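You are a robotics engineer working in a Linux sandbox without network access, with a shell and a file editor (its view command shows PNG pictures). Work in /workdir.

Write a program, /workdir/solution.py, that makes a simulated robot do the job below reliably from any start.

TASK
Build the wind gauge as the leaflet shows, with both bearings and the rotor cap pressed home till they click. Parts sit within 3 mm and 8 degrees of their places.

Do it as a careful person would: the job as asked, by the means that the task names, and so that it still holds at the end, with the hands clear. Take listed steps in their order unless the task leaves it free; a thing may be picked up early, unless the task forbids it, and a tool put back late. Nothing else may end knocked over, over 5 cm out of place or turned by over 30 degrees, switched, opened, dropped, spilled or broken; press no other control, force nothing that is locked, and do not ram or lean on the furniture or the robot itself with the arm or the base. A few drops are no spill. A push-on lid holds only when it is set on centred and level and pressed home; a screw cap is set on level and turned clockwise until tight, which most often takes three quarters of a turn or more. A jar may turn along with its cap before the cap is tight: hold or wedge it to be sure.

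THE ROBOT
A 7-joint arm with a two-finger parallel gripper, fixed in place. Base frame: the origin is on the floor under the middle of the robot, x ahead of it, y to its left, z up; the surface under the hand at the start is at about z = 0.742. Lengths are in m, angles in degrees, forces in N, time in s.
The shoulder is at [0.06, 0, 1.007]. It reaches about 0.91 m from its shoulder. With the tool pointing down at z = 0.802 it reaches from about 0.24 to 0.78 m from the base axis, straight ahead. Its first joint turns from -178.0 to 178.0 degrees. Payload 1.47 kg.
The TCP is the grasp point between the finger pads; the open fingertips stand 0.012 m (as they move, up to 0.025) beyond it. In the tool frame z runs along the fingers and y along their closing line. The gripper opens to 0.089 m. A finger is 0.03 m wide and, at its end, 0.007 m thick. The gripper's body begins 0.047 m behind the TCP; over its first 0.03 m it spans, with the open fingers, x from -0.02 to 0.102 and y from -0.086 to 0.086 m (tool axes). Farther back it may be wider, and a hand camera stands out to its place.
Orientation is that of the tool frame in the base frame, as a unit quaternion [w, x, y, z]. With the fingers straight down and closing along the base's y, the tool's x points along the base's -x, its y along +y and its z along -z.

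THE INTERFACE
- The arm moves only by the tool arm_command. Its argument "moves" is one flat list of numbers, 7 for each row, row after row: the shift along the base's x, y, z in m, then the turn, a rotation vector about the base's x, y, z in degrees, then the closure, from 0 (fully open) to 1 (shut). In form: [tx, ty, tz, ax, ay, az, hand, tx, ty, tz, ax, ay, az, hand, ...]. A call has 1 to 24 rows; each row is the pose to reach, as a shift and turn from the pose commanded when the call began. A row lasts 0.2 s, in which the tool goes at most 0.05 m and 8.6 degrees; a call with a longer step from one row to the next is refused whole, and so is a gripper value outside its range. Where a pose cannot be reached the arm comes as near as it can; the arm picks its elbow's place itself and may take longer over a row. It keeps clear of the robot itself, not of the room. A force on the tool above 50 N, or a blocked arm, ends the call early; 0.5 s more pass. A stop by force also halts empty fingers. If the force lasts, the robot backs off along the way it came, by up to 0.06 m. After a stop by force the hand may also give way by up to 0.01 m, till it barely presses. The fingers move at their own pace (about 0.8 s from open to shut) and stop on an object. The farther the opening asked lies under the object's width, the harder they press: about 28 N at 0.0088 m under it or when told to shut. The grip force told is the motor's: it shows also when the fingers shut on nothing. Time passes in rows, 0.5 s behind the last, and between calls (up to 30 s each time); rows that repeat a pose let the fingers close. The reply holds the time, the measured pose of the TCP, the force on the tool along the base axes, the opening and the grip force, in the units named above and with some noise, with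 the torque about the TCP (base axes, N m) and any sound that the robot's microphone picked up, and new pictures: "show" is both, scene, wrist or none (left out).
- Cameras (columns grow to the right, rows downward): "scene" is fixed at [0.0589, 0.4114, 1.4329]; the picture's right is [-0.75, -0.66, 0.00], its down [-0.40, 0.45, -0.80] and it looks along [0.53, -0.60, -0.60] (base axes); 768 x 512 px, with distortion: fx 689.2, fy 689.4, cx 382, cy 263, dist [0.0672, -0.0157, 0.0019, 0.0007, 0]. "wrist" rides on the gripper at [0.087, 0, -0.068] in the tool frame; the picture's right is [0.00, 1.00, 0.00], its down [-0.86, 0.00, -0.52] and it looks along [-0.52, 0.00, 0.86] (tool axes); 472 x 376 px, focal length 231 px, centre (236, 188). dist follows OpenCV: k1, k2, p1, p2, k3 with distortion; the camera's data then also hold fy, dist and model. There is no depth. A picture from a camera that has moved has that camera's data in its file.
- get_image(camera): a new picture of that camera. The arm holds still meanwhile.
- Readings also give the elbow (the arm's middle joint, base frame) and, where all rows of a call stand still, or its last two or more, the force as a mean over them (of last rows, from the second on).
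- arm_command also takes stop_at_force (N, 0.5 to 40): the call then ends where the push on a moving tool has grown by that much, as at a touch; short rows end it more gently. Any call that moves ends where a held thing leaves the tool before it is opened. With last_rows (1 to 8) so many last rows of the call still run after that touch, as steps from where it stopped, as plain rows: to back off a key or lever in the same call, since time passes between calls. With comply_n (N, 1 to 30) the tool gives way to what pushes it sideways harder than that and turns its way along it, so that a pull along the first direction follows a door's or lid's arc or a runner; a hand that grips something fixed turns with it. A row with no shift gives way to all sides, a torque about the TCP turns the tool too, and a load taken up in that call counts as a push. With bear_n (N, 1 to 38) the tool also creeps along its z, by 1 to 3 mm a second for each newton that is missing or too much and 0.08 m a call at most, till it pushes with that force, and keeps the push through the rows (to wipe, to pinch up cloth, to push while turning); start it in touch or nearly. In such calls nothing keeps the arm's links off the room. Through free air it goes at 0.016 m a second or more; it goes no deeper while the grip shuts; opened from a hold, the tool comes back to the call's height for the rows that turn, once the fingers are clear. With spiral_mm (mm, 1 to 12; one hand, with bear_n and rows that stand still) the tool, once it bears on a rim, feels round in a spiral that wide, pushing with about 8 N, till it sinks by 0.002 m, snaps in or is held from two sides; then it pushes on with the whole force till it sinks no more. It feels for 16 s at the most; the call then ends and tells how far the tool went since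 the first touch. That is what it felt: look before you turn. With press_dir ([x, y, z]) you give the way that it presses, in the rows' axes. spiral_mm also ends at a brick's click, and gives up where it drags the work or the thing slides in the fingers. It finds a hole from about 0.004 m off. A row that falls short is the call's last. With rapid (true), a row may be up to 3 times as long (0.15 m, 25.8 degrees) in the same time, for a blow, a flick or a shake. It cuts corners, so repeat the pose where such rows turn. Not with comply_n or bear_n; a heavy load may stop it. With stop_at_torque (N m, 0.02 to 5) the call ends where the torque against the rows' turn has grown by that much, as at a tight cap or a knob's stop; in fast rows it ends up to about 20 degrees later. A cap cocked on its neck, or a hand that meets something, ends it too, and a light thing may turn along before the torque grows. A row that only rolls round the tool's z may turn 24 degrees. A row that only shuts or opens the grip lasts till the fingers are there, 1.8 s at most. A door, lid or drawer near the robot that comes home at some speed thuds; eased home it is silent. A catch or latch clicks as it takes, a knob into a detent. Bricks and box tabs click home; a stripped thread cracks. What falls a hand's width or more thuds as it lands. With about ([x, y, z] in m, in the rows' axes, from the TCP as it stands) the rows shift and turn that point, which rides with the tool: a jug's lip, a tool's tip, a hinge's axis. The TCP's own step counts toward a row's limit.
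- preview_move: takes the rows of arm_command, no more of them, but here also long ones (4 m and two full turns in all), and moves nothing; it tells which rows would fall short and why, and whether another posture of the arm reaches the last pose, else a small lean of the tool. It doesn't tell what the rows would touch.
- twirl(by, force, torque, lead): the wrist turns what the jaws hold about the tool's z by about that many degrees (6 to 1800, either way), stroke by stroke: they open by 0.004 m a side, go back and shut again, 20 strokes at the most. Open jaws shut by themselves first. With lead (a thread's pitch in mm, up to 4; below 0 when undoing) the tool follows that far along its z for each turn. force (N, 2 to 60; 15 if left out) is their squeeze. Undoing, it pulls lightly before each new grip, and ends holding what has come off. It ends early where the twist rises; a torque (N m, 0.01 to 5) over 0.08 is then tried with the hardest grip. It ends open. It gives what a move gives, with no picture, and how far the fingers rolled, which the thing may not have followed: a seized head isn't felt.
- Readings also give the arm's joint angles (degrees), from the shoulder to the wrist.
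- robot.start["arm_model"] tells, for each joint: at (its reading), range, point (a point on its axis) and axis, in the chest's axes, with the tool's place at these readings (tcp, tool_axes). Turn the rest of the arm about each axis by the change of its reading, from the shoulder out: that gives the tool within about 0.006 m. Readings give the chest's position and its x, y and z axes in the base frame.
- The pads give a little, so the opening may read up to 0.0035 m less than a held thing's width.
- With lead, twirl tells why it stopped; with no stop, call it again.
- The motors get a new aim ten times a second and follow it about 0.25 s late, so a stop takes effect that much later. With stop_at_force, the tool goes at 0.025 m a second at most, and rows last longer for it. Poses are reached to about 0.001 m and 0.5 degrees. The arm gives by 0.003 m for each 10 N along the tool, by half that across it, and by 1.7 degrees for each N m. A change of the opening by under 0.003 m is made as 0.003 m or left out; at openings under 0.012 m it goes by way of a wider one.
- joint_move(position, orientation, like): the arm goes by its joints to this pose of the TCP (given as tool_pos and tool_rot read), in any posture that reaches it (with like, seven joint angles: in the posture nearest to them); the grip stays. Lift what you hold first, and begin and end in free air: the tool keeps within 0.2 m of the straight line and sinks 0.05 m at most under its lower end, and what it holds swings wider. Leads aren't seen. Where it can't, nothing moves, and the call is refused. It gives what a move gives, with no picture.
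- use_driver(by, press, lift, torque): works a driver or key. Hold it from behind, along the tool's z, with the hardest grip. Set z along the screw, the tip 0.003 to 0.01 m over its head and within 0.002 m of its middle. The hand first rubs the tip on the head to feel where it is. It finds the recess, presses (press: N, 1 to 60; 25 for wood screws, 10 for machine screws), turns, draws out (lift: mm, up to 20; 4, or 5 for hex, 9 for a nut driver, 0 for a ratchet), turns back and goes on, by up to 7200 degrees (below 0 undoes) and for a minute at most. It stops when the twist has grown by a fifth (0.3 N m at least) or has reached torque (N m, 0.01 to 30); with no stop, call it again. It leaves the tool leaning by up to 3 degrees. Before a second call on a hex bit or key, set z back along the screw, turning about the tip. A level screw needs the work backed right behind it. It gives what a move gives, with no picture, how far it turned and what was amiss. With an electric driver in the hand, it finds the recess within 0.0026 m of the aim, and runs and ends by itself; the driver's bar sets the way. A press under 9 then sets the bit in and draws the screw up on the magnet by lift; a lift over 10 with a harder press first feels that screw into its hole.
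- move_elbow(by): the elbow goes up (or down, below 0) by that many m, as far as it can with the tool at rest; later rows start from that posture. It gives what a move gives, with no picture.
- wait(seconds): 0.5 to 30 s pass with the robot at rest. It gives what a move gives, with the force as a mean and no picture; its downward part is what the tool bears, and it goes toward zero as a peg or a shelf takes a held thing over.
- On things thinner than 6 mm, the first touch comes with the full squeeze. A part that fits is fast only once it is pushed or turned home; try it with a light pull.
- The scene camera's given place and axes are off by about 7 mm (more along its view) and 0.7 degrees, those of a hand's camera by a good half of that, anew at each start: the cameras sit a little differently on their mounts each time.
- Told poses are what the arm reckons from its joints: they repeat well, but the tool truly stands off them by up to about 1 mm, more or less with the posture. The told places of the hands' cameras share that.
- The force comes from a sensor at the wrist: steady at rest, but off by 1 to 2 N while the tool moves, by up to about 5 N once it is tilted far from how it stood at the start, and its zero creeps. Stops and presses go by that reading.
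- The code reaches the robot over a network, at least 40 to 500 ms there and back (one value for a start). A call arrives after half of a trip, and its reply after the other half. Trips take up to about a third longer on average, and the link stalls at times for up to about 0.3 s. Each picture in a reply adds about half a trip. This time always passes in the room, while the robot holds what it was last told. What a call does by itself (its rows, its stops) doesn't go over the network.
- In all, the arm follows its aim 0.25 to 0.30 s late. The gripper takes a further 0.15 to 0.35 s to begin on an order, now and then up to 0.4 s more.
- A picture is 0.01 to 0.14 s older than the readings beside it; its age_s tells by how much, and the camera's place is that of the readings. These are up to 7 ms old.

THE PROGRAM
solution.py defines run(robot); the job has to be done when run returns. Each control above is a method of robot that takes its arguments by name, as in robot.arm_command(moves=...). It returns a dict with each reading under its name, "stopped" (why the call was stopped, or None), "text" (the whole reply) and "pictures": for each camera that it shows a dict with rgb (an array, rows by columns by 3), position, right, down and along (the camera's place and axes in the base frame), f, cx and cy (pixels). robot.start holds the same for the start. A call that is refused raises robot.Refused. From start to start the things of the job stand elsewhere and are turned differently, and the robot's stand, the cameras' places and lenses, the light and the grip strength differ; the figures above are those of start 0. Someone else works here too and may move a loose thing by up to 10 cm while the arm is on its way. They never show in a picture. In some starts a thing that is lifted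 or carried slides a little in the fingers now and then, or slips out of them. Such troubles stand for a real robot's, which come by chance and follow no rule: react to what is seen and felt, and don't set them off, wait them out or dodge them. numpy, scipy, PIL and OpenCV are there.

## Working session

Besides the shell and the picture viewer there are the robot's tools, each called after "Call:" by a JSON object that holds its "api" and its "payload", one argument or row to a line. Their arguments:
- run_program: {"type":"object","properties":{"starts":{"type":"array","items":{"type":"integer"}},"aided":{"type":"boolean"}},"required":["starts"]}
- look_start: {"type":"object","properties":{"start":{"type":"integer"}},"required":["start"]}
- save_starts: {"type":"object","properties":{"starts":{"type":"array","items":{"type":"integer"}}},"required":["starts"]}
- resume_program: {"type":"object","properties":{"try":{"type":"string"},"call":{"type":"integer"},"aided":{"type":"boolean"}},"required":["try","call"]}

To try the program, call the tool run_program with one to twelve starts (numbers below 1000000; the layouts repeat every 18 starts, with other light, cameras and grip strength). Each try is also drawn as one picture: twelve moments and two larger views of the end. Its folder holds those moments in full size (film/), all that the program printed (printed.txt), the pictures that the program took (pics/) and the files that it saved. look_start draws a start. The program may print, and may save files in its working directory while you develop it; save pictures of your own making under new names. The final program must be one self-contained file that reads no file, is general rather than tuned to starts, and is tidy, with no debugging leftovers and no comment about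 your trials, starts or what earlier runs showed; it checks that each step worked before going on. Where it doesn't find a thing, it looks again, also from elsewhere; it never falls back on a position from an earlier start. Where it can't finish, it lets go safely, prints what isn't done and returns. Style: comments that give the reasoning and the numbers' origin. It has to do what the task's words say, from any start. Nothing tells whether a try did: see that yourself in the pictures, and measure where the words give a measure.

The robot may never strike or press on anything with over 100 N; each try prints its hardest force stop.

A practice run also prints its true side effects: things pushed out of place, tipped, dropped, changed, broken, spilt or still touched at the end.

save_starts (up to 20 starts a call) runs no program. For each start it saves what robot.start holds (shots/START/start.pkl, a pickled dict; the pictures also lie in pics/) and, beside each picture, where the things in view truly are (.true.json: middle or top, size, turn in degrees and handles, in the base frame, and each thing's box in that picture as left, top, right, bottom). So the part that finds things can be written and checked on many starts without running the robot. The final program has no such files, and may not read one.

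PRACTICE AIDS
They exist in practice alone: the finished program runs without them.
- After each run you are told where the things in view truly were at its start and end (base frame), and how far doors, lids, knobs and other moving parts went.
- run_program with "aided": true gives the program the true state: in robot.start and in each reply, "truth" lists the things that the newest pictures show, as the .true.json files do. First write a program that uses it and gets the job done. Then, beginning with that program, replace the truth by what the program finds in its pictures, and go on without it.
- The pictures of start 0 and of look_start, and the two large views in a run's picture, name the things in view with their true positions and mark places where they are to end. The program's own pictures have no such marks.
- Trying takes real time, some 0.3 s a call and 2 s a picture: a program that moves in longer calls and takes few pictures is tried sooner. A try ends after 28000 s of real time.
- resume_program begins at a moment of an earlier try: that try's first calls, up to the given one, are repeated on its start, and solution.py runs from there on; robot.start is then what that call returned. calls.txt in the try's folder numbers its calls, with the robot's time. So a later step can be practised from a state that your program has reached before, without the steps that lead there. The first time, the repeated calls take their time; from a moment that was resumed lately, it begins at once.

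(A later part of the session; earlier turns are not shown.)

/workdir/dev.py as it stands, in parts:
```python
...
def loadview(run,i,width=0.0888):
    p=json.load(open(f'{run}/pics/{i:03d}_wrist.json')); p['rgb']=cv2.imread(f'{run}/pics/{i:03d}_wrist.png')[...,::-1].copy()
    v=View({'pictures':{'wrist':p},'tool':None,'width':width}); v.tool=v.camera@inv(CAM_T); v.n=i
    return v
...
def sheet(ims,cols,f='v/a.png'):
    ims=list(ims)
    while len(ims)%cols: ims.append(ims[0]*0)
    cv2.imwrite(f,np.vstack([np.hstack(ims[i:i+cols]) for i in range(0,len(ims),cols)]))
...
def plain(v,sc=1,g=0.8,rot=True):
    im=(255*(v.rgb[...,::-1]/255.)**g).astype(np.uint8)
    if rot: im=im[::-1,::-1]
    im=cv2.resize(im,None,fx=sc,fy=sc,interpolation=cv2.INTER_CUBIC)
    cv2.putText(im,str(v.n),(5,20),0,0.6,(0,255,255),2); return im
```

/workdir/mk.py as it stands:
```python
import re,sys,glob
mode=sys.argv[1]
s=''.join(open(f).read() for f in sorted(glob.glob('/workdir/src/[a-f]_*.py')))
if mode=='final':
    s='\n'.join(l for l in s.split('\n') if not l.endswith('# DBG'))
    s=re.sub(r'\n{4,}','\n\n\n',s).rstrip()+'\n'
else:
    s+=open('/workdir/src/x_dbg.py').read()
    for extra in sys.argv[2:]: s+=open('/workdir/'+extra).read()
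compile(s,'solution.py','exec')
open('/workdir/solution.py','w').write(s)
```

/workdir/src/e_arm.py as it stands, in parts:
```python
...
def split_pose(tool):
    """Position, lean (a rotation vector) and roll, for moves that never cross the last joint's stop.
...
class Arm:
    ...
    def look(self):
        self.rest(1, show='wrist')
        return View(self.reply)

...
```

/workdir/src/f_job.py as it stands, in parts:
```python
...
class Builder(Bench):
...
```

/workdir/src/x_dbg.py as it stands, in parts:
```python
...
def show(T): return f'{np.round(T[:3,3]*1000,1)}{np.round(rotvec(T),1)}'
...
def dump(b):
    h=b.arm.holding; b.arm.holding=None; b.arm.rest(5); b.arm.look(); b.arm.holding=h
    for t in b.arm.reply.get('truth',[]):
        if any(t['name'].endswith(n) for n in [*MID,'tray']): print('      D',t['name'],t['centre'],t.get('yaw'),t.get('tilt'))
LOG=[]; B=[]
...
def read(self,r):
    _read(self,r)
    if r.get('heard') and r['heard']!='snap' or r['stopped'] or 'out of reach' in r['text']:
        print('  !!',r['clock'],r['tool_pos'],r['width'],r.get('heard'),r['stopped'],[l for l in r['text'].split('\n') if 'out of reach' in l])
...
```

Call:
{"api": "run_program", "payload": {
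  "starts": [324,325,326,327,328,329,330,331,332,333,334,335]
}}

```text
start 324: the program ran to its end; ended at 1970 s after 910 calls; force stops 0; side effects: none; picture: runs/040_start324/film.png
truly, at the start (base frame, m): wind gauge arm middle [0.643, -0.187, 0.786], turned -95.0 degrees; rotor hub middle [0.701, 0.179, 0.779], turned -95.0 degrees; wind scoop middle [0.726, 0.086, 0.765], turned -95.0 degrees; wind scoop middle [0.651, 0.093, 0.765], turned -95.0 degrees; wind scoop middle [0.576, 0.099, 0.765], turned -95.0 degrees; wind vane middle [0.629, -0.489, 0.772], turned -91.0 degrees; tail fin middle [0.554, -0.471, 0.779], turned -91.0 degrees; sealed bearing middle [0.485, -0.449, 0.751], turned -91.0 degrees; sealed bearing middle [0.484, -0.524, 0.751], turned -91.0 degrees; rotor cap middle [0.602, 0.188, 0.752], turned -95.0 degrees; vane parts tray middle [0.559, -0.491, 0.757], turned -91.0 degrees
truly, at the end (base frame, m): wind gauge arm middle [0.643, -0.187, 0.786], turned -95.0 degrees; rotor hub middle [0.653, -0.077, 0.846], turned -95.0 degrees; wind scoop middle [0.656, -0.128, 0.863], turned -95.0 degrees; wind scoop middle [0.608, -0.055, 0.863], turned 145.0 degrees; wind scoop middle [0.695, -0.05, 0.863], turned 25.0 degrees; wind vane middle [0.462, -0.162, 0.752], turned 175.0 degrees; tail fin middle [0.554, -0.47, 0.779], turned -91.0 degrees; sealed bearing middle [0.633, -0.296, 0.834], turned -75.0 degrees; rotor cap middle [0.653, -0.077, 0.877], turned 178.0 degrees
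vane bearing: the bearing is not where it was.
vane: the part slipped out of the fingers.
Picking up the vane: the part slipped out of the fingers.
Picking up the vane: the part slipped out of the fingers.
Picking up the vane: the fingers did not close on the vane.
Picking up the vane: the fingers did not close on the vane.
Picking up the vane: the fingers did not close on the vane.
Picking up the vane: a pose is out of reach.
Picking up the vane: the fingers did not close on the vane.
Picking up the vane: the fingers did not close on the vane.
Picking up the vane: a pose is out of reach.
Picking up the vane: the fingers did not close on the vane.
Picking up the vane: the fingers did not close on the vane.
Picking up the vane: the fingers did not close on the vane.
Picking up the vane: the fingers did not close on the vane.
Stopped: the vane could not be stood upright.
Not done: vane, fin.

start 325: the program ran to its end; ended at 1245 s after 549 calls; force stops 0; side effects: none; picture: runs/040_start325/film.png
truly, at the start (base frame, m): wind gauge arm middle [0.649, -0.178, 0.789], turned -98.0 degrees; rotor hub middle [0.723, 0.185, 0.782], turned -98.0 degrees; wind scoop middle [0.743, 0.091, 0.768], turned -98.0 degrees; wind scoop middle [0.669, 0.101, 0.768], turned -98.0 degrees; wind scoop middle [0.595, 0.111, 0.768], turned -98.0 degrees; wind vane middle [0.633, -0.457, 0.775], turned -90.0 degrees; tail fin middle [0.558, -0.439, 0.783], turned -91.0 degrees; sealed bearing middle [0.488, -0.418, 0.754], turned -91.0 degrees; sealed bearing middle [0.487, -0.493, 0.754], turned -91.0 degrees; rotor cap middle [0.624, 0.198, 0.755], turned -98.0 degrees
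truly, at the end (base frame, m): wind gauge arm middle [0.649, -0.178, 0.789], turned -98.0 degrees; rotor hub middle [0.664, -0.07, 0.849], turned -99.0 degrees; wind scoop middle [0.664, -0.12, 0.866], turned -99.0 degrees; wind scoop middle [0.621, -0.044, 0.866], turned 141.0 degrees; wind scoop middle [0.708, -0.045, 0.866], turned 21.0 degrees; wind vane middle [0.634, -0.29, 0.842], turned -99.0 degrees; tail fin middle [0.533, -0.24, 0.763], turned 152.0 degrees; sealed bearing middle [0.635, -0.287, 0.837], turned -87.0 degrees; rotor cap middle [0.664, -0.07, 0.881], turned -172.0 degrees
fin: the part slipped out of the fingers.
Stopped: no upright fin was found.
Not done: fin.

start 326: the program ran to its end; ended at 1017 s after 507 calls; force stops 0; side effects: none; picture: runs/040_start326/film.png
truly, at the start (base frame, m): wind gauge arm middle [0.648, -0.085, 0.778], turned -92.0 degrees; rotor hub middle [0.685, 0.284, 0.771], turned -92.0 degrees; wind scoop middle [0.715, 0.192, 0.757], turned -92.0 degrees; wind scoop middle [0.64, 0.195, 0.757], turned -92.0 degrees; wind scoop middle [0.565, 0.197, 0.757], turned -92.0 degrees; wind vane middle [0.683, -0.423, 0.764], turned -98.0 degrees; tail fin middle [0.611, -0.396, 0.772], turned -98.0 degrees; sealed bearing middle [0.544, -0.367, 0.743], turned -98.0 degrees; sealed bearing middle [0.534, -0.441, 0.743], turned -98.0 degrees; rotor cap middle [0.585, 0.288, 0.744], turned -92.0 degrees
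truly, at the end (base frame, m): wind gauge arm middle [0.648, -0.085, 0.778], turned -92.0 degrees; rotor hub middle [0.651, 0.025, 0.838], turned -90.0 degrees; wind scoop middle [0.659, -0.025, 0.855], turned -90.0 degrees; wind scoop middle [0.604, 0.044, 0.855], turned 150.0 degrees; wind scoop middle [0.691, 0.056, 0.855], turned 30.0 degrees; wind vane middle [0.644, -0.198, 0.831], turned -92.0 degrees; tail fin middle [0.641, -0.269, 0.873], turned -92.0 degrees; sealed bearing middle [0.644, -0.195, 0.826], turned -78.0 degrees; rotor cap middle [0.651, 0.025, 0.87], turned -164.0 degrees
All parts of the wind gauge are in place.

start 327: the program ran to its end; ended at 1265 s after 796 calls; force stops 0; side effects: none; picture: runs/040_start327/film.png
truly, at the start (base frame, m): wind gauge arm middle [0.656, -0.17, 0.78], turned -92.0 degrees; rotor hub middle [0.691, 0.199, 0.773], turned -92.0 degrees; wind scoop middle [0.721, 0.107, 0.759], turned -92.0 degrees; wind scoop middle [0.646, 0.109, 0.759], turned -92.0 degrees; wind scoop middle [0.571, 0.111, 0.759], turned -92.0 degrees; wind vane middle [0.681, -0.471, 0.766], turned -96.0 degrees; tail fin middle [0.609, -0.445, 0.774], turned -96.0 degrees; sealed bearing middle [0.541, -0.418, 0.745], turned -96.0 degrees; sealed bearing middle [0.533, -0.492, 0.745], turned -96.0 degrees; rotor cap middle [0.591, 0.202, 0.746], turned -92.0 degrees; rotor parts tray middle [0.639, 0.13, 0.751], turned -92.0 degrees
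truly, at the end (base frame, m): wind gauge arm middle [0.655, -0.17, 0.78], turned -91.0 degrees; rotor hub middle [0.657, -0.06, 0.84], turned -88.0 degrees; wind scoop middle [0.666, -0.11, 0.857], turned -87.0 degrees; wind scoop middle [0.609, -0.043, 0.857], turned 152.0 degrees; wind scoop middle [0.696, -0.028, 0.857], turned 31.0 degrees; wind vane middle [0.654, -0.283, 0.833], turned -89.0 degrees; tail fin middle [0.655, -0.355, 0.875], turned -89.0 degrees; sealed bearing middle [0.654, -0.28, 0.828], turned -95.0 degrees; rotor cap middle [0.657, -0.06, 0.872], turned -173.0 degrees
All parts of the wind gauge are in place.

start 328: the program ran to its end; ended at 992 s after 517 calls; force stops 0; side effects: none; picture: runs/040_start328/film.png
truly, at the start (base frame, m): wind gauge arm middle [0.682, -0.003, 0.786], turned -88.0 degrees; rotor hub middle [0.695, 0.368, 0.779], turned -88.0 degrees; wind scoop middle [0.73, 0.278, 0.765], turned -88.0 degrees; wind scoop middle [0.655, 0.276, 0.765], turned -88.0 degrees; wind scoop middle [0.58, 0.273, 0.765], turned -88.0 degrees; wind vane middle [0.725, -0.288, 0.772], turned -91.0 degrees; tail fin middle [0.651, -0.269, 0.78], turned -91.0 degrees; sealed bearing middle [0.581, -0.248, 0.751], turned -91.0 degrees; sealed bearing middle [0.58, -0.323, 0.751], turned -91.0 degrees; rotor cap middle [0.595, 0.365, 0.752], turned -88.0 degrees; vane parts tray middle [0.655, -0.29, 0.757], turned -91.0 degrees
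truly, at the end (base frame, m): wind gauge arm middle [0.682, -0.003, 0.786], turned -88.0 degrees; rotor hub middle [0.678, 0.107, 0.846], turned -91.0 degrees; wind scoop middle [0.685, 0.057, 0.863], turned -91.0 degrees; wind scoop middle [0.631, 0.126, 0.863], turned 149.0 degrees; wind scoop middle [0.718, 0.138, 0.863], turned 29.0 degrees; wind vane middle [0.685, -0.115, 0.839], turned -89.0 degrees; tail fin middle [0.687, -0.187, 0.881], turned -89.0 degrees; sealed bearing middle [0.685, -0.113, 0.834], turned -75.0 degrees; rotor cap middle [0.678, 0.107, 0.878], turned -157.0 degrees
All parts of the wind gauge are in place.

start 329: the program ran to its end; ended at 947 s after 519 calls; force stops 0; side effects: none; picture: runs/040_start329/film.png
truly, at the start (base frame, m): wind gauge arm middle [0.709, -0.061, 0.795], turned -87.0 degrees; rotor hub middle [0.714, 0.31, 0.788], turned -87.0 degrees; wind scoop middle [0.751, 0.221, 0.774], turned -87.0 degrees; wind scoop middle [0.676, 0.217, 0.774], turned -87.0 degrees; wind scoop middle [0.601, 0.213, 0.774], turned -87.0 degrees; wind vane middle [0.746, -0.347, 0.78], turned -93.0 degrees; tail fin middle [0.673, -0.326, 0.788], turned -93.0 degrees; sealed bearing middle [0.604, -0.302, 0.76], turned -93.0 degrees; sealed bearing middle [0.6, -0.377, 0.76], turned -93.0 degrees; rotor cap middle [0.614, 0.304, 0.761], turned -87.0 degrees; rotor parts tray middle [0.668, 0.237, 0.766], turned -87.0 degrees
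truly, at the end (base frame, m): wind gauge arm middle [0.709, -0.061, 0.795], turned -87.0 degrees; rotor hub middle [0.703, 0.049, 0.855], turned -86.0 degrees; wind scoop middle [0.714, -0.001, 0.872], turned -86.0 degrees; wind scoop middle [0.654, 0.064, 0.872], turned 154.0 degrees; wind scoop middle [0.74, 0.083, 0.872], turned 34.0 degrees; wind vane middle [0.715, -0.174, 0.848], turned -87.0 degrees; tail fin middle [0.719, -0.245, 0.889], turned -87.0 degrees; sealed bearing middle [0.715, -0.171, 0.843], turned -79.0 degrees; rotor cap middle [0.703, 0.049, 0.886], turned -171.0 degrees
All parts of the wind gauge are in place.

start 330: the program ran to its end; ended at 888 s after 517 calls; force stops 0; side effects: none; picture: runs/040_start330/film.png
truly, at the start (base frame, m): wind gauge arm middle [0.666, -0.008, 0.784], turned -89.0 degrees; rotor hub middle [0.686, 0.362, 0.777], turned -89.0 degrees; wind scoop middle [0.72, 0.272, 0.763], turned -89.0 degrees; wind scoop middle [0.645, 0.271, 0.763], turned -89.0 degrees; wind scoop middle [0.57, 0.27, 0.763], turned -89.0 degrees; wind vane middle [0.703, -0.345, 0.77], turned -97.0 degrees; tail fin middle [0.631, -0.319, 0.777], turned -97.0 degrees; sealed bearing middle [0.564, -0.29, 0.749], turned -97.0 degrees; sealed bearing middle [0.555, -0.364, 0.749], turned -97.0 degrees; rotor cap middle [0.586, 0.361, 0.75], turned -89.0 degrees
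truly, at the end (base frame, m): wind gauge arm middle [0.666, -0.008, 0.784], turned -89.0 degrees; rotor hub middle [0.664, 0.102, 0.844], turned -88.0 degrees; wind scoop middle [0.673, 0.052, 0.861], turned -88.0 degrees; wind scoop middle [0.617, 0.119, 0.861], turned 152.0 degrees; wind scoop middle [0.703, 0.135, 0.861], turned 32.0 degrees; wind vane middle [0.667, -0.121, 0.837], turned -89.0 degrees; tail fin middle [0.669, -0.192, 0.878], turned -89.0 degrees; sealed bearing middle [0.667, -0.118, 0.832], turned -84.0 degrees; rotor cap middle [0.664, 0.102, 0.875], turned -159.0 degrees
All parts of the wind gauge are in place.

start 331: the program ran to its end; ended at 1853 s after 925 calls; force stops 0; side effects: none; picture: runs/040_start331/film.png
truly, at the start (base frame, m): wind gauge arm middle [0.653, -0.196, 0.791], turned -93.0 degrees; rotor hub middle [0.697, 0.173, 0.784], turned -93.0 degrees; wind scoop middle [0.725, 0.08, 0.77], turned -93.0 degrees; wind scoop middle [0.65, 0.084, 0.77], turned -93.0 degrees; wind scoop middle [0.575, 0.088, 0.77], turned -93.0 degrees; wind vane middle [0.682, -0.529, 0.776], turned -104.0 degrees; tail fin middle [0.614, -0.494, 0.784], turned -104.0 degrees; sealed bearing middle [0.551, -0.458, 0.756], turned -104.0 degrees; sealed bearing middle [0.532, -0.531, 0.756], turned -104.0 degrees; rotor cap middle [0.597, 0.178, 0.757], turned -93.0 degrees; rotor parts tray middle [0.643, 0.105, 0.762], turned -93.0 degrees
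truly, at the end (base frame, m): wind gauge arm middle [0.652, -0.196, 0.791], turned -94.0 degrees; rotor hub middle [0.66, -0.086, 0.851], turned -91.0 degrees; wind scoop middle [0.666, -0.136, 0.868], turned -91.0 degrees; wind scoop middle [0.613, -0.066, 0.868], turned 149.0 degrees; wind scoop middle [0.7, -0.055, 0.868], turned 29.0 degrees; wind vane middle [0.686, -0.516, 0.794], turned -104.0 degrees; tail fin middle [0.614, -0.494, 0.784], turned -104.0 degrees; sealed bearing middle [0.644, -0.305, 0.839], turned -89.0 degrees; rotor cap middle [0.66, -0.086, 0.882], turned -176.0 degrees
vane: the vane does not go in.
Stopped: the vane was not found again.
Not done: vane, fin.

start 332: the program ran to its end; ended at 943 s after 536 calls; force stops 0; side effects: none; picture: runs/040_start332/film.png
truly, at the start (base frame, m): wind gauge arm middle [0.692, 0.028, 0.789], turned -82.0 degrees; rotor hub middle [0.663, 0.398, 0.783], turned -82.0 degrees; wind scoop middle [0.708, 0.312, 0.768], turned -82.0 degrees; wind scoop middle [0.634, 0.302, 0.768], turned -82.0 degrees; wind scoop middle [0.56, 0.291, 0.768], turned -82.0 degrees; wind vane middle [0.775, -0.247, 0.775], turned -84.0 degrees; tail fin middle [0.699, -0.237, 0.783], turned -85.0 degrees; sealed bearing middle [0.628, -0.224, 0.754], turned -85.0 degrees; sealed bearing middle [0.635, -0.299, 0.754], turned -85.0 degrees; rotor cap middle [0.564, 0.383, 0.755], turned -82.0 degrees; vane parts tray middle [0.706, -0.257, 0.76], turned -85.0 degrees
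truly, at the end (base frame, m): wind gauge arm middle [0.692, 0.028, 0.789], turned -82.0 degrees; rotor hub middle [0.676, 0.137, 0.85], turned -82.0 degrees; wind scoop middle [0.69, 0.089, 0.867], turned -82.0 degrees; wind scoop middle [0.627, 0.148, 0.867], turned 158.0 degrees; wind scoop middle [0.711, 0.174, 0.867], turned 38.0 degrees; wind vane middle [0.709, -0.084, 0.843], turned -81.0 degrees; tail fin middle [0.72, -0.154, 0.884], turned -81.0 degrees; sealed bearing middle [0.708, -0.081, 0.837], turned -70.0 degrees; rotor cap middle [0.676, 0.137, 0.881], turned -151.0 degrees
All parts of the wind gauge are in place.

start 333: the program ran to its end; ended at 978 s after 546 calls; force stops 0; side effects: none; picture: runs/040_start333/film.png
truly, at the start (base frame, m): wind gauge arm middle [0.636, -0.283, 0.788], turned -99.0 degrees; rotor hub middle [0.721, 0.078, 0.782], turned -99.0 degrees; wind scoop middle [0.738, -0.017, 0.767], turned -99.0 degrees; wind scoop middle [0.664, -0.005, 0.767], turned -99.0 degrees; wind scoop middle [0.59, 0.007, 0.767], turned -99.0 degrees; wind vane middle [0.618, -0.568, 0.774], turned -101.0 degrees; tail fin middle [0.548, -0.537, 0.782], turned -101.0 degrees; sealed bearing middle [0.484, -0.504, 0.753], turned -101.0 degrees; sealed bearing middle [0.469, -0.577, 0.753], turned -101.0 degrees; rotor cap middle [0.622, 0.094, 0.754], turned -99.0 degrees; rotor parts tray middle [0.66, 0.017, 0.759], turned -99.0 degrees
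truly, at the end (base frame, m): wind gauge arm middle [0.636, -0.283, 0.788], turned -99.0 degrees; rotor hub middle [0.654, -0.175, 0.849], turned -99.0 degrees; wind scoop middle [0.653, -0.225, 0.865], turned -99.0 degrees; wind scoop middle [0.61, -0.149, 0.865], turned 141.0 degrees; wind scoop middle [0.698, -0.15, 0.865], turned 21.0 degrees; wind vane middle [0.618, -0.395, 0.842], turned -99.0 degrees; tail fin middle [0.607, -0.465, 0.883], turned -99.0 degrees; sealed bearing middle [0.618, -0.392, 0.836], turned -83.0 degrees; rotor cap middle [0.654, -0.175, 0.88], turned 176.0 degrees
vane bearing: the bearing is not where it was.
All parts of the wind gauge are in place.

start 334: the program ran to its end; ended at 989 s after 518 calls; force stops 0; side effects: none; picture: runs/040_start334/film.png
truly, at the start (base frame, m): wind gauge arm middle [0.658, -0.046, 0.779], turned -98.0 degrees; rotor hub middle [0.733, 0.317, 0.772], turned -98.0 degrees; wind scoop middle [0.753, 0.222, 0.758], turned -98.0 degrees; wind scoop middle [0.679, 0.233, 0.758], turned -98.0 degrees; wind scoop middle [0.604, 0.243, 0.758], turned -98.0 degrees; wind vane middle [0.661, -0.369, 0.765], turned -107.0 degrees; tail fin middle [0.594, -0.331, 0.772], turned -107.0 degrees; sealed bearing middle [0.533, -0.292, 0.744], turned -107.0 degrees; sealed bearing middle [0.512, -0.364, 0.744], turned -107.0 degrees; rotor cap middle [0.634, 0.331, 0.745], turned -98.0 degrees
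truly, at the end (base frame, m): wind gauge arm middle [0.658, -0.046, 0.779], turned -98.0 degrees; rotor hub middle [0.673, 0.063, 0.839], turned -96.0 degrees; wind scoop middle [0.675, 0.012, 0.856], turned -96.0 degrees; wind scoop middle [0.628, 0.086, 0.856], turned 144.0 degrees; wind scoop middle [0.715, 0.09, 0.856], turned 24.0 degrees; wind vane middle [0.643, -0.158, 0.832], turned -97.0 degrees; tail fin middle [0.634, -0.229, 0.873], turned -97.0 degrees; sealed bearing middle [0.643, -0.155, 0.827], turned -91.0 degrees; rotor cap middle [0.673, 0.063, 0.87], turned -162.0 degrees
All parts of the wind gauge are in place.

start 335: the program ran to its end; ended at 953 s after 516 calls; force stops 0; side effects: none; picture: runs/040_start335/film.png
truly, at the start (base frame, m): wind gauge arm middle [0.649, -0.116, 0.785], turned -94.0 degrees; rotor hub middle [0.696, 0.251, 0.778], turned -94.0 degrees; wind scoop middle [0.723, 0.159, 0.764], turned -94.0 degrees; wind scoop middle [0.648, 0.163, 0.764], turned -94.0 degrees; wind scoop middle [0.574, 0.168, 0.764], turned -94.0 degrees; wind vane middle [0.67, -0.396, 0.771], turned -90.0 degrees; tail fin middle [0.595, -0.379, 0.778], turned -90.0 degrees; sealed bearing middle [0.525, -0.359, 0.75], turned -90.0 degrees; sealed bearing middle [0.525, -0.434, 0.75], turned -90.0 degrees; rotor cap middle [0.597, 0.258, 0.751], turned -94.0 degrees; vane parts tray middle [0.6, -0.399, 0.756], turned -90.0 degrees
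truly, at the end (base frame, m): wind gauge arm middle [0.649, -0.116, 0.785], turned -94.0 degrees; rotor hub middle [0.655, -0.007, 0.845], turned -95.0 degrees; wind scoop middle [0.659, -0.057, 0.862], turned -95.0 degrees; wind scoop middle [0.61, 0.016, 0.862], turned 145.0 degrees; wind scoop middle [0.697, 0.021, 0.862], turned 25.0 degrees; wind vane middle [0.642, -0.229, 0.838], turned -93.0 degrees; tail fin middle [0.638, -0.301, 0.879], turned -93.0 degrees; sealed bearing middle [0.642, -0.226, 0.833], turned -89.0 degrees; rotor cap middle [0.655, -0.007, 0.876], turned -165.0 degrees
All parts of the wind gauge are in place.
```

```bash
cd /workdir; ls runs/040_start331; head -5 runs/040_start331/calls.txt | cut -c1-300; cat summ.sh story.sh; ls runs/040_start331/pics | wc -l
```

```text
calls.txt
film
film.png
pics
printed.txt
solution.py
1 1.2 s arm_command
2 4.9 s joint_move
3 5.7 s arm_command
4 6.5 s arm_command
5 9.0 s arm_command
#!/bin/bash
# summ.sh NNN : short story of each try
for d in runs/$1_*; do echo -n "## ${d##*start}: "; awk '/^==/{h=$0; next} /^(DONE|TROUBLE|CRASH)|^[A-Za-z ]+: |^The |^Not|!!|FAILED/{ if(h){printf "%s | ",h; h=""}; s=$0; sub(/FAILED.*/,"FAILED",s); sub(/stopped in row/,"row",s); sub(/the force on the tool changed.*/,"force",s); gsub(/ +/," ",s); printf "%s | ",substr(s,1,170)} END{print ""}' $d/printed.txt; done
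#!/bin/bash
# story.sh file : the recovery lines only
grep -v '^      D' $1 | grep -E '^==|fallen|  turn|^  tilt|^[A-Za-z ]+: |!!|FAILED|SHORT|press|DONE|TROUBLE|CRASH|Error|line [0-9]' | sed -E 's/ +/ /g; s/.*(press .*)/ \1/; s/\(the readings.*//; s/None stopped in row.*asked.*/touch/; s/(FAILED|SHORT).*(\[[^]]*\]F\[[^]]*\])$/\1 \2/; s/fallen \[([0-9.]+)(, [0-9.]+)?[^]]*\]/f\1\2/g; s/ -?0\.0$//; /thud None/d' | cut -c1-${2:-200} | tr '\n' '|' | sed 's/|==/\n==/g; s/| f/\n f/g'; echo
334
```

View /workdir/runs/040_start331/film.png

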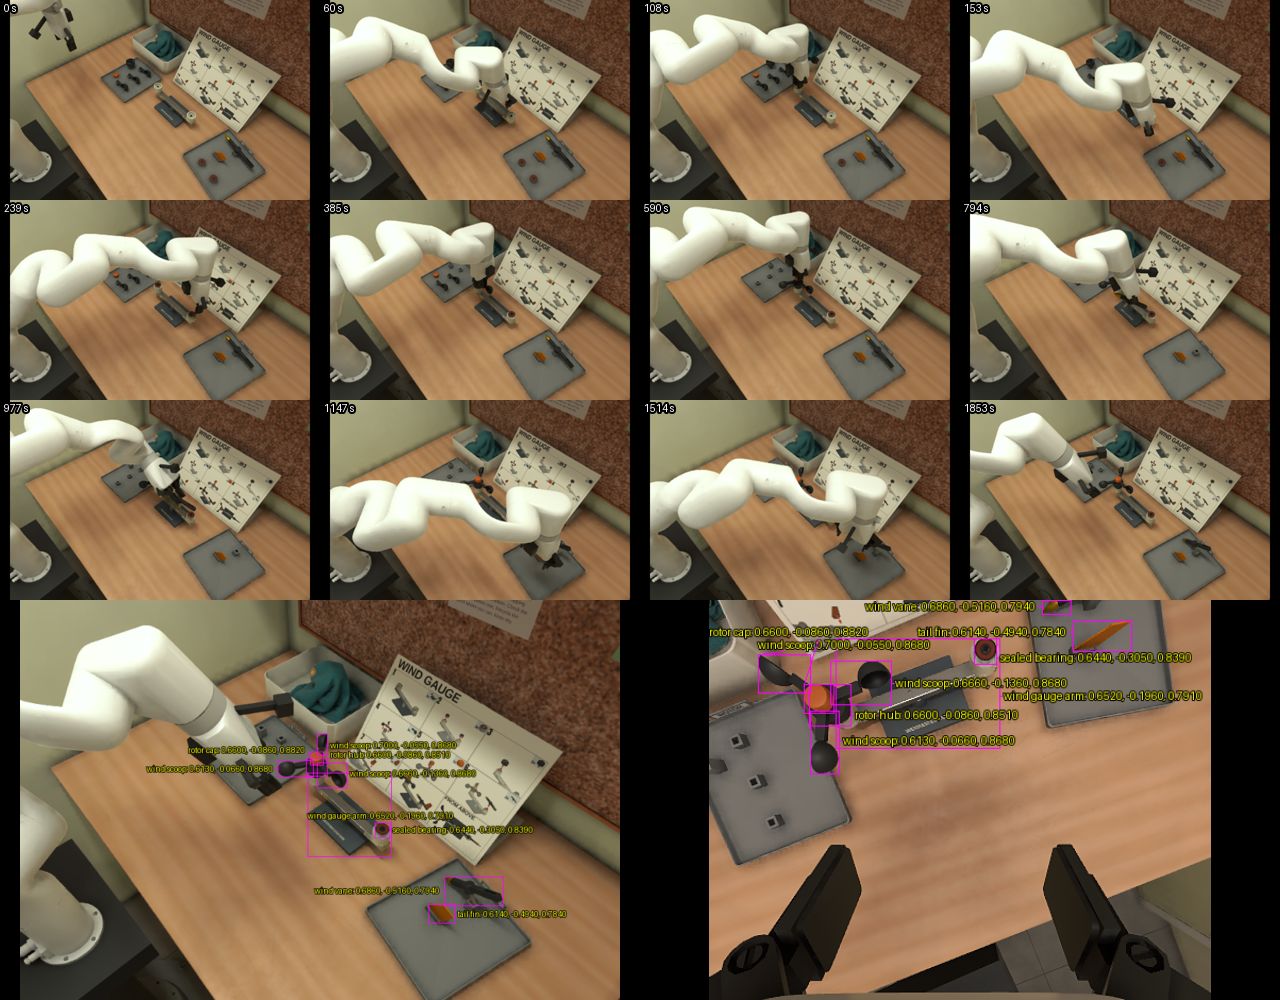

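```bash
cd /workdir && cat > pics.py <<'EOF'
exec(open('dev.py').read())
run='runs/'+sys.argv[1]; t0,t1=map(float,sys.argv[2:4]); stride=int(sys.argv[4]) if len(sys.argv)>4 else 1
T={int(l.split()[0]):float(l.split()[1]) for l in open(run+'/calls.txt') if l[0].isdigit()}
ns=sorted(int(os.path.basename(f).split('_')[0]) for f in glob.glob(run+'/pics/*_wrist.json'))
print(json.load(open(f'{run}/pics/{ns[5]:03d}_wrist.json')).keys(), ns[-3:], max(T))
EOF
python3 pics.py 040_start331 0 0; sed -n 20,30p runs/040_start331/calls.txt; ls runs/040_start331/pics | head -20
```

```text
dict_keys(['position', 'right', 'down', 'along', 'f', 'cx', 'cy', 'age_s']) [978, 982, 986] 925
20 49.8 s arm_command
21 50.6 s arm_command
22 51.4 s arm_command
23 52.3 s arm_command
24 55.2 s arm_command
25 56.0 s arm_command
26 56.9 s arm_command
27 57.8 s arm_command
28 60.4 s arm_command
29 61.2 s arm_command
30 62.0 s arm_command
000_scene.json
000_scene.png
000_wrist.json
000_wrist.png
005_wrist.json
005_wrist.png
007_wrist.json
007_wrist.png
010_wrist.json
010_wrist.png
014_wrist.json
014_wrist.png
018_wrist.json
018_wrist.png
023_wrist.json
023_wrist.png
028_wrist.json
028_wrist.png
033_wrist.json
033_wrist.png
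```

```bash
cd /workdir && cat > pics.py <<'EOF'
exec(open('dev.py').read())
run='runs/'+sys.argv[1]
ns=sorted(int(os.path.basename(f).split('_')[0]) for f in glob.glob(run+'/pics/*_wrist.json'))
if len(sys.argv)==2 or sys.argv[2]=='l':
    lo=int(sys.argv[3]) if len(sys.argv)>3 else 0; hi=int(sys.argv[4]) if len(sys.argv)>4 else 9999
    print(' '.join(f"{n}:{','.join(str(int(round(x*100))) for x in loadview(run,n).tool[:3,3])}" for n in ns if lo<=n<=hi))
else:
    sheet([plain(loadview(run,int(n)),1,0.6,False) for n in sys.argv[2:]],min(3,len(sys.argv)-2))
EOF
python3 pics.py 040_start331 l 400 760
```

```text
405:66,-9,93 408:66,-9,92 424:65,-7,98 426:66,-9,98 429:66,-8,95 445:67,-43,94 447:56,-55,94 451:68,-52,88 454:68,-52,81 466:60,-26,92 473:65,-30,92 475:65,-30,90 493:60,-25,92 499:65,-30,92 502:65,-30,90 518:62,-10,97 522:57,-26,97 527:60,-25,92 531:65,-30,92 533:65,-30,91 550:60,-26,92 554:65,-30,92 556:65,-30,91 574:60,-25,92 578:65,-30,92 580:65,-30,91 596:60,-25,92 600:65,-29,92 603:65,-29,90 620:60,-25,92 624:65,-30,92 626:65,-30,90 649:60,-25,92 653:65,-29,92 655:65,-29,90 684:60,-25,92 689:65,-30,92 691:65,-29,91 729:64,-30,94 732:65,-33,94 735:55,-48,93 739:55,-47,93 743:60,-42,93 747:61,-41,93 751:59,24,106 754:63,-8,107 756:50,-37,107 759:43,-50,93
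```

```bash
cd /workdir && python3 pics.py 040_start331 451 454 466 475 502 691
```

```text
(no output)
```

View /workdir/v/a.png

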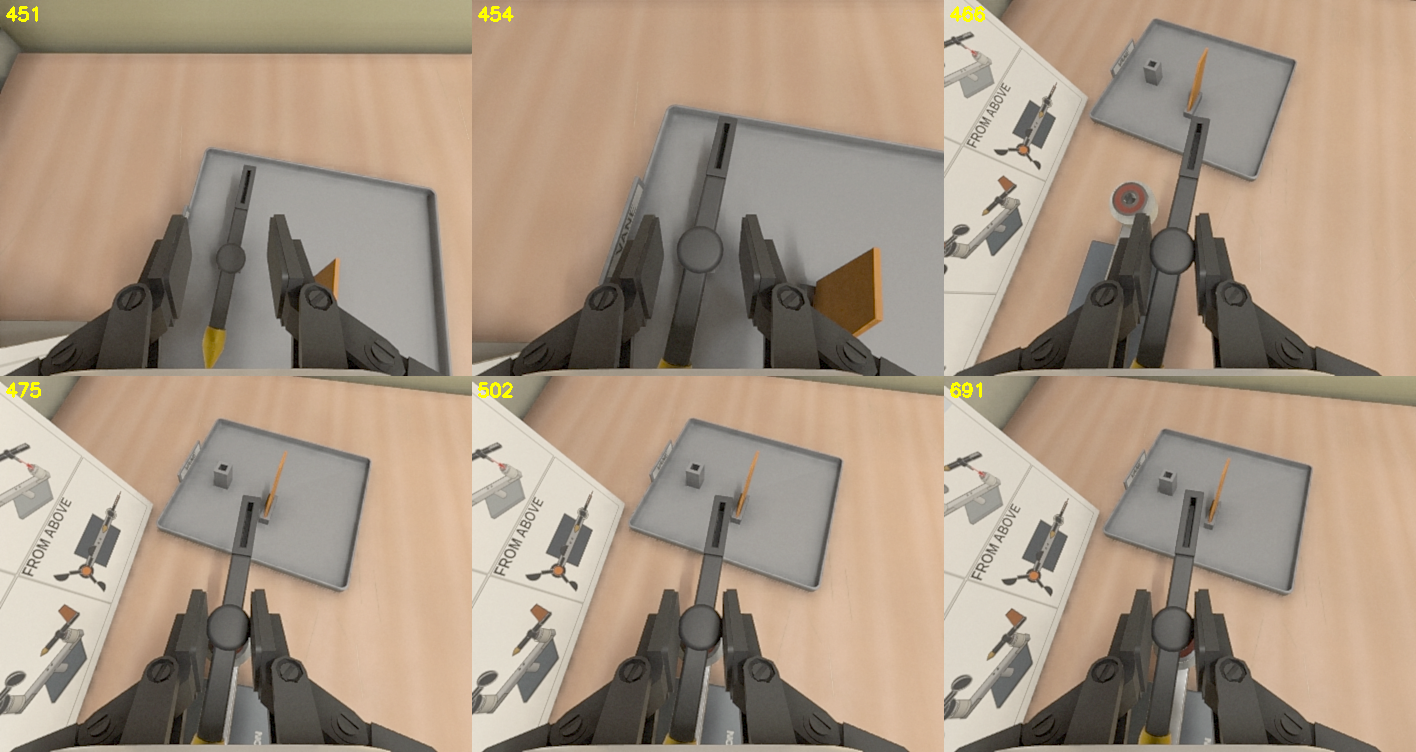

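```bash
cd /workdir && python3 mk.py debug && python3 pics.py 040_start327 l 300 900; echo; python3 pics.py 040_start324 l 430 700; echo; python3 pics.py 040_start325 l 480 560
```

```text
300:64,13,85 303:64,13,78 314:63,-5,91 316:63,-5,90 339:61,-2,95 341:62,-4,95 344:48,18,93 346:51,1,93 351:56,13,85 354:56,13,78 364:68,-5,91 366:68,-5,90 388:69,-2,95 391:70,-4,96 394:50,25,93 396:55,10,93 400:59,20,84 403:59,20,77 414:66,-6,92 416:66,-6,90 438:65,-4,97 440:66,-6,97 443:66,-6,94 457:68,-38,93 459:57,-51,93 463:68,-46,87 466:68,-46,80 476:61,-23,91 483:65,-27,91 485:65,-27,90 512:65,-28,93 516:66,-30,93 520:61,-34,93 522:50,-47,93 526:61,-45,85 529:61,-45,78 539:61,-31,92 544:65,-35,92 546:65,-35,90 564:61,-31,92 568:65,-35,92 570:65,-35,90 590:62,-7,95 592:57,-23,95 596:61,-31,92 601:65,-35,92 603:65,-35,90 620:61,-31,92 624:65,-35,92 626:65,-35,90 658:61,-31,92 662:65,-35,92 664:65,-35,90 687:61,-31,92 691:65,-35,92 693:65,-35,90 710:61,-31,92 714:65,-35,92 716:65,-35,90 736:61,-31,92 740:65,-35,92 742:65,-35,91 761:61,-31,92 765:65,-35,92 767:65,-35,91 842:65,-33,97 844:65,-35,97 847:65,-4,97 849:66,-6,97 851:65,-33,97 853:65,-36,97

448:64,-6,97 450:66,-8,97 453:65,-8,94 470:63,-40,94 472:52,-52,94 476:63,-48,87 479:63,-48,80 495:63,-29,93 499:63,-32,93 502:53,-28,93 506:62,-32,93 510:66,-24,93 514:58,-19,93 520:51,-31,93 524:57,-34,93 528:61,-28,93 532:55,-24,93 540:53,-27,82 551:47,-30,93 555:55,-34,93 559:59,-26,93 564:52,-21,93 573:51,-28,82 586:44,-30,93 592:52,-34,93 596:57,-26,93 600:50,-21,93 608:49,-28,82 645:40,-20,93 649:49,-24,93 653:53,-15,93 657:45,-11,93 664:46,-12,82 675:39,-18,93 679:47,-21,93 683:51,-12,93 687:43,-8,93 695:46,-18,82

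483:63,-28,94 485:64,-31,94 489:56,-33,94 491:45,-45,94 496:56,-44,87 499:56,-44,80 509:58,-39,93 513:62,-36,93 515:62,-36,91 536:58,-39,93 540:62,-36,93 542:62,-36,92 545:61,-8,96 547:56,-24,96 550:61,-8,96 556:62,-34,98 558:63,-36,98 560:54,-14,94
```

Call:
{"api": "run_program", "payload": {
  "starts": [324,325,327,331],
  "aided": true
}}

```text
start 324: the program ran to its end; ended at 941 s after 549 calls; force stops 0; side effects: none; picture: runs/041_start324/film.png
truly, at the start (base frame, m): wind gauge arm middle [0.643, -0.187, 0.786], turned -95.0 degrees; rotor hub middle [0.701, 0.179, 0.779], turned -95.0 degrees; wind scoop middle [0.726, 0.086, 0.765], turned -95.0 degrees; wind scoop middle [0.651, 0.093, 0.765], turned -95.0 degrees; wind scoop middle [0.576, 0.099, 0.765], turned -95.0 degrees; wind vane middle [0.629, -0.489, 0.772], turned -91.0 degrees; tail fin middle [0.554, -0.471, 0.779], turned -91.0 degrees; sealed bearing middle [0.485, -0.449, 0.751], turned -91.0 degrees; sealed bearing middle [0.484, -0.524, 0.751], turned -91.0 degrees; rotor cap middle [0.602, 0.188, 0.752], turned -95.0 degrees; vane parts tray middle [0.559, -0.491, 0.757], turned -91.0 degrees
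truly, at the end (base frame, m): wind gauge arm middle [0.643, -0.187, 0.786], turned -95.0 degrees; rotor hub middle [0.653, -0.077, 0.846], turned -96.0 degrees; wind scoop middle [0.655, -0.128, 0.863], turned -96.0 degrees; wind scoop middle [0.608, -0.055, 0.863], turned 144.0 degrees; wind scoop middle [0.696, -0.05, 0.863], turned 24.0 degrees; wind vane middle [0.633, -0.299, 0.839], turned -95.0 degrees; tail fin middle [0.627, -0.37, 0.88], turned -95.0 degrees; sealed bearing middle [0.633, -0.296, 0.834], turned -86.0 degrees; rotor cap middle [0.653, -0.077, 0.877], turned -176.0 degrees
                                                                                                                                                                                                                                                                                                                                                                                                                                                                                                                                                                                                                                                                                                                                                                                                                                                                                                                                                                                                                                                                                                                                                                                                                                                                                                                                                                                                                                                                                                                                                                                                                                                                                                                                                                                                                                                              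                                                                                                                                                                                                                                                                                                                                                                                                                                                                                                                                                                                                                                                                                                                                    .

start 325: the program ran to its end; ended at 1077 s after 543 calls; force stops 0; side effects: none; picture: runs/041_start325/film.png
truly, at the start (base frame, m): wind gauge arm middle [0.649, -0.178, 0.789], turned -98.0 degrees; rotor hub middle [0.723, 0.185, 0.782], turned -98.0 degrees; wind scoop middle [0.743, 0.091, 0.768], turned -98.0 degrees; wind scoop middle [0.669, 0.101, 0.768], turned -98.0 degrees; wind scoop middle [0.595, 0.111, 0.768], turned -98.0 degrees; wind vane middle [0.633, -0.457, 0.775], turned -90.0 degrees; tail fin middle [0.558, -0.439, 0.783], turned -91.0 degrees; sealed bearing middle [0.488, -0.418, 0.754], turned -91.0 degrees; sealed bearing middle [0.487, -0.493, 0.754], turned -91.0 degrees; rotor cap middle [0.624, 0.198, 0.755], turned -98.0 degrees
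truly, at the end (base frame, m): wind gauge arm middle [0.649, -0.178, 0.789], turned -98.0 degrees; rotor hub middle [0.664, -0.07, 0.849], turned -97.0 degrees; wind scoop middle [0.665, -0.12, 0.866], turned -97.0 degrees; wind scoop middle [0.619, -0.045, 0.866], turned 143.0 degrees; wind scoop middle [0.707, -0.043, 0.866], turned 22.0 degrees; wind vane middle [0.634, -0.29, 0.842], turned -98.0 degrees; tail fin middle [0.623, -0.361, 0.884], turned -98.0 degrees; sealed bearing middle [0.635, -0.287, 0.837], turned -87.0 degrees; rotor cap middle [0.664, -0.07, 0.881], turned -172.0 degrees
                                                                                                                                                                                                                                                                                                                                                                                                                                                                                                                                                                                                                                                                                                                                                                                                                                                                                                                                                                                                                                                                                                                                                                                                                                                                                                                                                                                                                                                                                                                                                                                                                                                                                                                                                                                                                                                               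                                                                                                                                                                                                                                                                                                                                                                                                                                                                                                                                                                                                                                                                                                                                   .

start 327: the program ran to its end; ended at 928 s after 548 calls; force stops 0; side effects: none; picture: runs/041_start327/film.png
truly, at the start (base frame, m): wind gauge arm middle [0.656, -0.17, 0.78], turned -92.0 degrees; rotor hub middle [0.691, 0.199, 0.773], turned -92.0 degrees; wind scoop middle [0.721, 0.107, 0.759], turned -92.0 degrees; wind scoop middle [0.646, 0.109, 0.759], turned -92.0 degrees; wind scoop middle [0.571, 0.111, 0.759], turned -92.0 degrees; wind vane middle [0.681, -0.471, 0.766], turned -96.0 degrees; tail fin middle [0.609, -0.445, 0.774], turned -96.0 degrees; sealed bearing middle [0.541, -0.418, 0.745], turned -96.0 degrees; sealed bearing middle [0.533, -0.492, 0.745], turned -96.0 degrees; rotor cap middle [0.591, 0.202, 0.746], turned -92.0 degrees; rotor parts tray middle [0.639, 0.13, 0.751], turned -92.0 degrees
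truly, at the end (base frame, m): wind gauge arm middle [0.656, -0.17, 0.78], turned -92.0 degrees; rotor hub middle [0.658, -0.06, 0.84], turned -93.0 degrees; wind scoop middle [0.663, -0.111, 0.857], turned -93.0 degrees; wind scoop middle [0.612, -0.04, 0.857], turned 147.0 degrees; wind scoop middle [0.7, -0.031, 0.857], turned 27.0 degrees; wind vane middle [0.652, -0.283, 0.833], turned -92.0 degrees; tail fin middle [0.651, -0.354, 0.875], turned -92.0 degrees; sealed bearing middle [0.653, -0.28, 0.828], turned -29.0 degrees; rotor cap middle [0.658, -0.06, 0.872], turned -178.0 degrees
                                                                                                                                                                                                                                                                                                                                                                                                                                                                                                                                                                                                                                                                                                                                                                                                                                                                                                                                                                                                                                                                                                                                                                                                                                                                                                                                                                                                                                                                                                                                                                                                                                                                                                                                                                                                                                                                    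                                                                                                                                                                                                                                                                                                                                                                                                                                                                                                                                                                                                                                                                                                                              .

start 331: the program ran to its end; ended at 910 s after 536 calls; force stops 0; side effects: none; picture: runs/041_start331/film.png
truly, at the start (base frame, m): wind gauge arm middle [0.653, -0.196, 0.791], turned -93.0 degrees; rotor hub middle [0.697, 0.173, 0.784], turned -93.0 degrees; wind scoop middle [0.725, 0.08, 0.77], turned -93.0 degrees; wind scoop middle [0.65, 0.084, 0.77], turned -93.0 degrees; wind scoop middle [0.575, 0.088, 0.77], turned -93.0 degrees; wind vane middle [0.682, -0.529, 0.776], turned -104.0 degrees; tail fin middle [0.614, -0.494, 0.784], turned -104.0 degrees; sealed bearing middle [0.551, -0.458, 0.756], turned -104.0 degrees; sealed bearing middle [0.532, -0.531, 0.756], turned -104.0 degrees; rotor cap middle [0.597, 0.178, 0.757], turned -93.0 degrees; rotor parts tray middle [0.643, 0.105, 0.762], turned -93.0 degrees
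truly, at the end (base frame, m): wind gauge arm middle [0.653, -0.196, 0.791], turned -93.0 degrees; rotor hub middle [0.659, -0.086, 0.851], turned -93.0 degrees; wind scoop middle [0.663, -0.136, 0.868], turned -93.0 degrees; wind scoop middle [0.612, -0.065, 0.868], turned 147.0 degrees; wind scoop middle [0.7, -0.056, 0.868], turned 27.0 degrees; wind vane middle [0.648, -0.308, 0.844], turned -93.0 degrees; tail fin middle [0.643, -0.38, 0.885], turned -93.0 degrees; sealed bearing middle [0.648, -0.305, 0.839], turned -88.0 degrees; rotor cap middle [0.659, -0.086, 0.882], turned -179.0 degrees
                                                                                                                                                                                                                                                                                                                                                                                                                                                                                                                                                                                                                                                                                                                                                                                                                                                                                                                                                                                                                                                                                                                                                                                                                                                                                                                                                                                                                                                                                                                                                                                                                                                                                                                                                                                                                                                              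                                                                                                                                                                                                                                                                                                                                                                                                                                                                                                                                                                                                                                                                                                                                    .
```

```bash
cd /workdir && cat > probe.py <<'EOF'

def run(robot):
    b=Builder(robot); a=b.arm
    a.closure=1.0 if robot.start['grip_force']>5 else a.closure
    a.look()
    print('tool',show(a.tool),split_pose(a.tool).round(3),a.width,a.force,a.reply['grip_force'])
    for t in a.reply['truth']:
        if any(t['name'].endswith(n) for n in ('vane','fin','bearing','arm')): print({k:v for k,v in t.items() if k not in('box',)})
    pickle.dump((LOG,b.mount),open('log.pkl','wb'))
EOF
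python3 mk.py debug probe.py; sed -n '/== vane [0-9]/,$p' runs/041_start331/printed.txt | cut -c1-420 | head -32; awk 'NR>=415&&NR<=475{printf "%s:%.1f ",$1,$2-p}{p=$2}' runs/040_start331/calls.txt
```

```text
== vane 649.9
  places [0.79, 0.38, 0.31, 0.29]
  found [0.86, 0.08, 0.03]  T tilt 2 err [ 0.4  0.1 -0.4] 0.2
  grasp 12 51 [0.64, 0.493] [0.041, 0.018]
  near 0.88  T tilt 2 err [ 0.1  0.2 -0.3] 0.1
  near 0.94  T tilt 2 err [ 0.3 -0.  -0.3] 0.1
  T tilt 2 err [ 0.  -0.  -0.3] 0.1
   stand 0.79 1 [-2.7 -0.1]   best [-0.3 -0.5  4. ] [ 2.5 -0.7 -1.3] 0.75  T tilt 2 err [ 0.4 -3.1  2.1] 0.2
   stand 0.78 1 [ 1.9 -0. ]   best [-0.6  0.   0.4] [ 0.1 -1.3  0.2] 0.8  T tilt 1 err [-0.5 -2.2  1.8] -0.5
   stand 0.79 1 [ 0.1 -0.1]   best [-0.2  0.1  0.1] [-0.  -0.4 -0. ] 0.79  T tilt 1 err [ 0.4 -2.8  1.9] 0.3
  SHORT  . [-0.2 -0.3 27.2]F[ 0.1 -0.5  1.2] [-0.2 -0.7 26.6]F[ 0.  -1.   2.9] [-0.3 -1.2 25.8]F[ 0.3 -1.8  4.4] [-0.3 -1.3 25.7]F[ 0.4 -2.   4.5] [-0.1 -1.8 23. ]F[ 0.6 -1.8 -0.4] . . . . . . . [ 0.2 -2.2  1.9]F[-2.   0.4  3.6] [ 0.  -2.1  1.8]F[ 0.3 -0.6  3. ] [ 0.  -2.   1.8]F[-0.  -0.4  4.2] [ 0.  -2.   1.8]F[ 0.  -0.4  4.4] [ 0.  -2.   1.8]F[-0.  -0.4  4.4]
   stand 0.76 2 [0.6 0.5]   best [ 0.2 -0.1 -0.2] [-0.5  0.2 -0.1] 0.76  result [ 0.1  0.2 -0.6][-0.1 -0.6 -0.1] 0.77  T tilt 0 err [-0.3  0.7 -0.9] 0.1
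== fin 765.5
  places [0.76, 0.23, 0.23, 0.17]
  found [0.83, 0.24, 0.15, 0.14, 0.14]  T tilt 0 err [ 0.3  0.7 -0.1] -0.0
  grasp 0 15 [0.637, 0.601] [0.025, 0.064]
  near 0.93  T tilt 0 err [0.4 0.2 0.3] 0.3
  near 0.84  T tilt 0 err [0.4 0.3 0.3] 0.1
  T tilt 0 err [0.3 0.3 0.3] 0.1
   stand 0.82 0 [-0.1 -0.1]   vane 0.88 1 [ 0.2 -0.2]   best [-0.  0. -0.] [ 0.  0. -0.] 0.79  T tilt 1 err [0.6 0.6 0.5] -0.0
   stand 0.79 0 [-0. -0.]   vane 0.87 1 [ 0.1 -0.1]   best [-0.  -0.1 -0. ] [-0.2  0.1 -0.1] 0.73  T tilt 1 err [-0.   0.6  0.1] 0.5
   stand 0.77 0 [ 0. -0.]   vane 0.87 1 [0.  0.1]   best [-0.   0.1 -0. ] [-0.  -0.   0.3] 0.65  T tilt 1 err [0.7 0.2 0.5] 0.3
  in  . . . . . . . . . . [-0.4 -0.5 -0.6]F[ 0.2 -0.8  1.3] [-0.  -0.7 -1.3]F[-0.2 -1.8  2.9] [ 0.3 -1.5 -1.5]F[-0.3 -1.3  3.6]
   stand 0.72 2 [0.2 0. ]   vane 0.75 2 [-0.7 -0.8]   best [-0.6 -0.  -0.4] [ 0.4 -0.8 -0.5] 0.83  result [-0.2 -0.1 -0.4][ 0.9  0.5 -0.2] 0.86  T tilt 3 err [ 0.6  0.8 -0.3] -0.2
   stand 0.75 2 [-0.3 -0.3]   best [1.4 0.3 0.3] [-0.1 -0.8  2.5] 0.58  respin hub 2.5 0.6
  true up hub -1.4 [0.91, 0.17, 0.64, 0.82, 0.5]
   best [-1.7 -0.8  0.4] [ 0.6  2.3 -1.6] 0.85  result [ 0.8 -0.9  0.9][-2.2  0.8 -1.6] 0.89  T tilt 2 err [ 0.1  0.3 -0.3] -0.0
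   best [-0.2  1.2 -1.3] [-2.7 -0.7 -1.2] 0.88  result [ 0.7 -0.   0.1][ 2.   2.2 -1.2] 0.89  T tilt 2 err [ 0.1  0.8 -0.7] 0.3
   best [ 1.2 -0.7 -2.1] [-0.4  3.4 -1.4] 0.8  result [ 0.5 -0.2 -0. ][ 1.5  3.1 -1.6] 0.84  T tilt 2 err [-0.1  0.6 -0.6] 0.0
   best [ 0.4  0.  -0.1] [-1.6 -0.1 -0. ] 0.81  result [ 0.2  0.4 -0.2][ 0.1 -2.  -0. ] 0.82  T tilt 0 err [-0.1  0.8  0.7] 0.0
   stand 0.7 2 [0.1 0.4]   best [ 0.2 -0.1 -0. ] [-0.2  0.  -0.1] 0.76  respin vane -0.1 0.77
  true up vane 0.2 [0.78, 0.77]
415:2.3 416:1.4 417:1.0 418:0.8 419:1.9 420:1.2 421:1.2 422:1.0 423:1.1 424:0.8 425:1.8 426:0.8 427:2.1 428:0.9 429:0.8 430:0.8 431:0.9 432:1.4 433:1.2 434:1.2 435:1.3 436:1.2 437:1.2 438:1.3 439:1.0 440:1.2 441:1.2 442:1.0 443:1.0 444:0.9 445:1.8 446:1.2 447:1.2 448:1.1 449:1.1 450:0.8 451:1.8 452:0.8 453:1.8 454:0.8 455:0.8 456:0.8 457:1.4 458:1.3 459:1.2 460:1.2 461:1.3 462:1.2 463:1.2 464:1.1 465:1.2 466:2.8 467:1.2 468:0.8 469:1.1 470:1.6 471:0.8 472:0.9 473:26.1 474:2.6 475:1.0 
```

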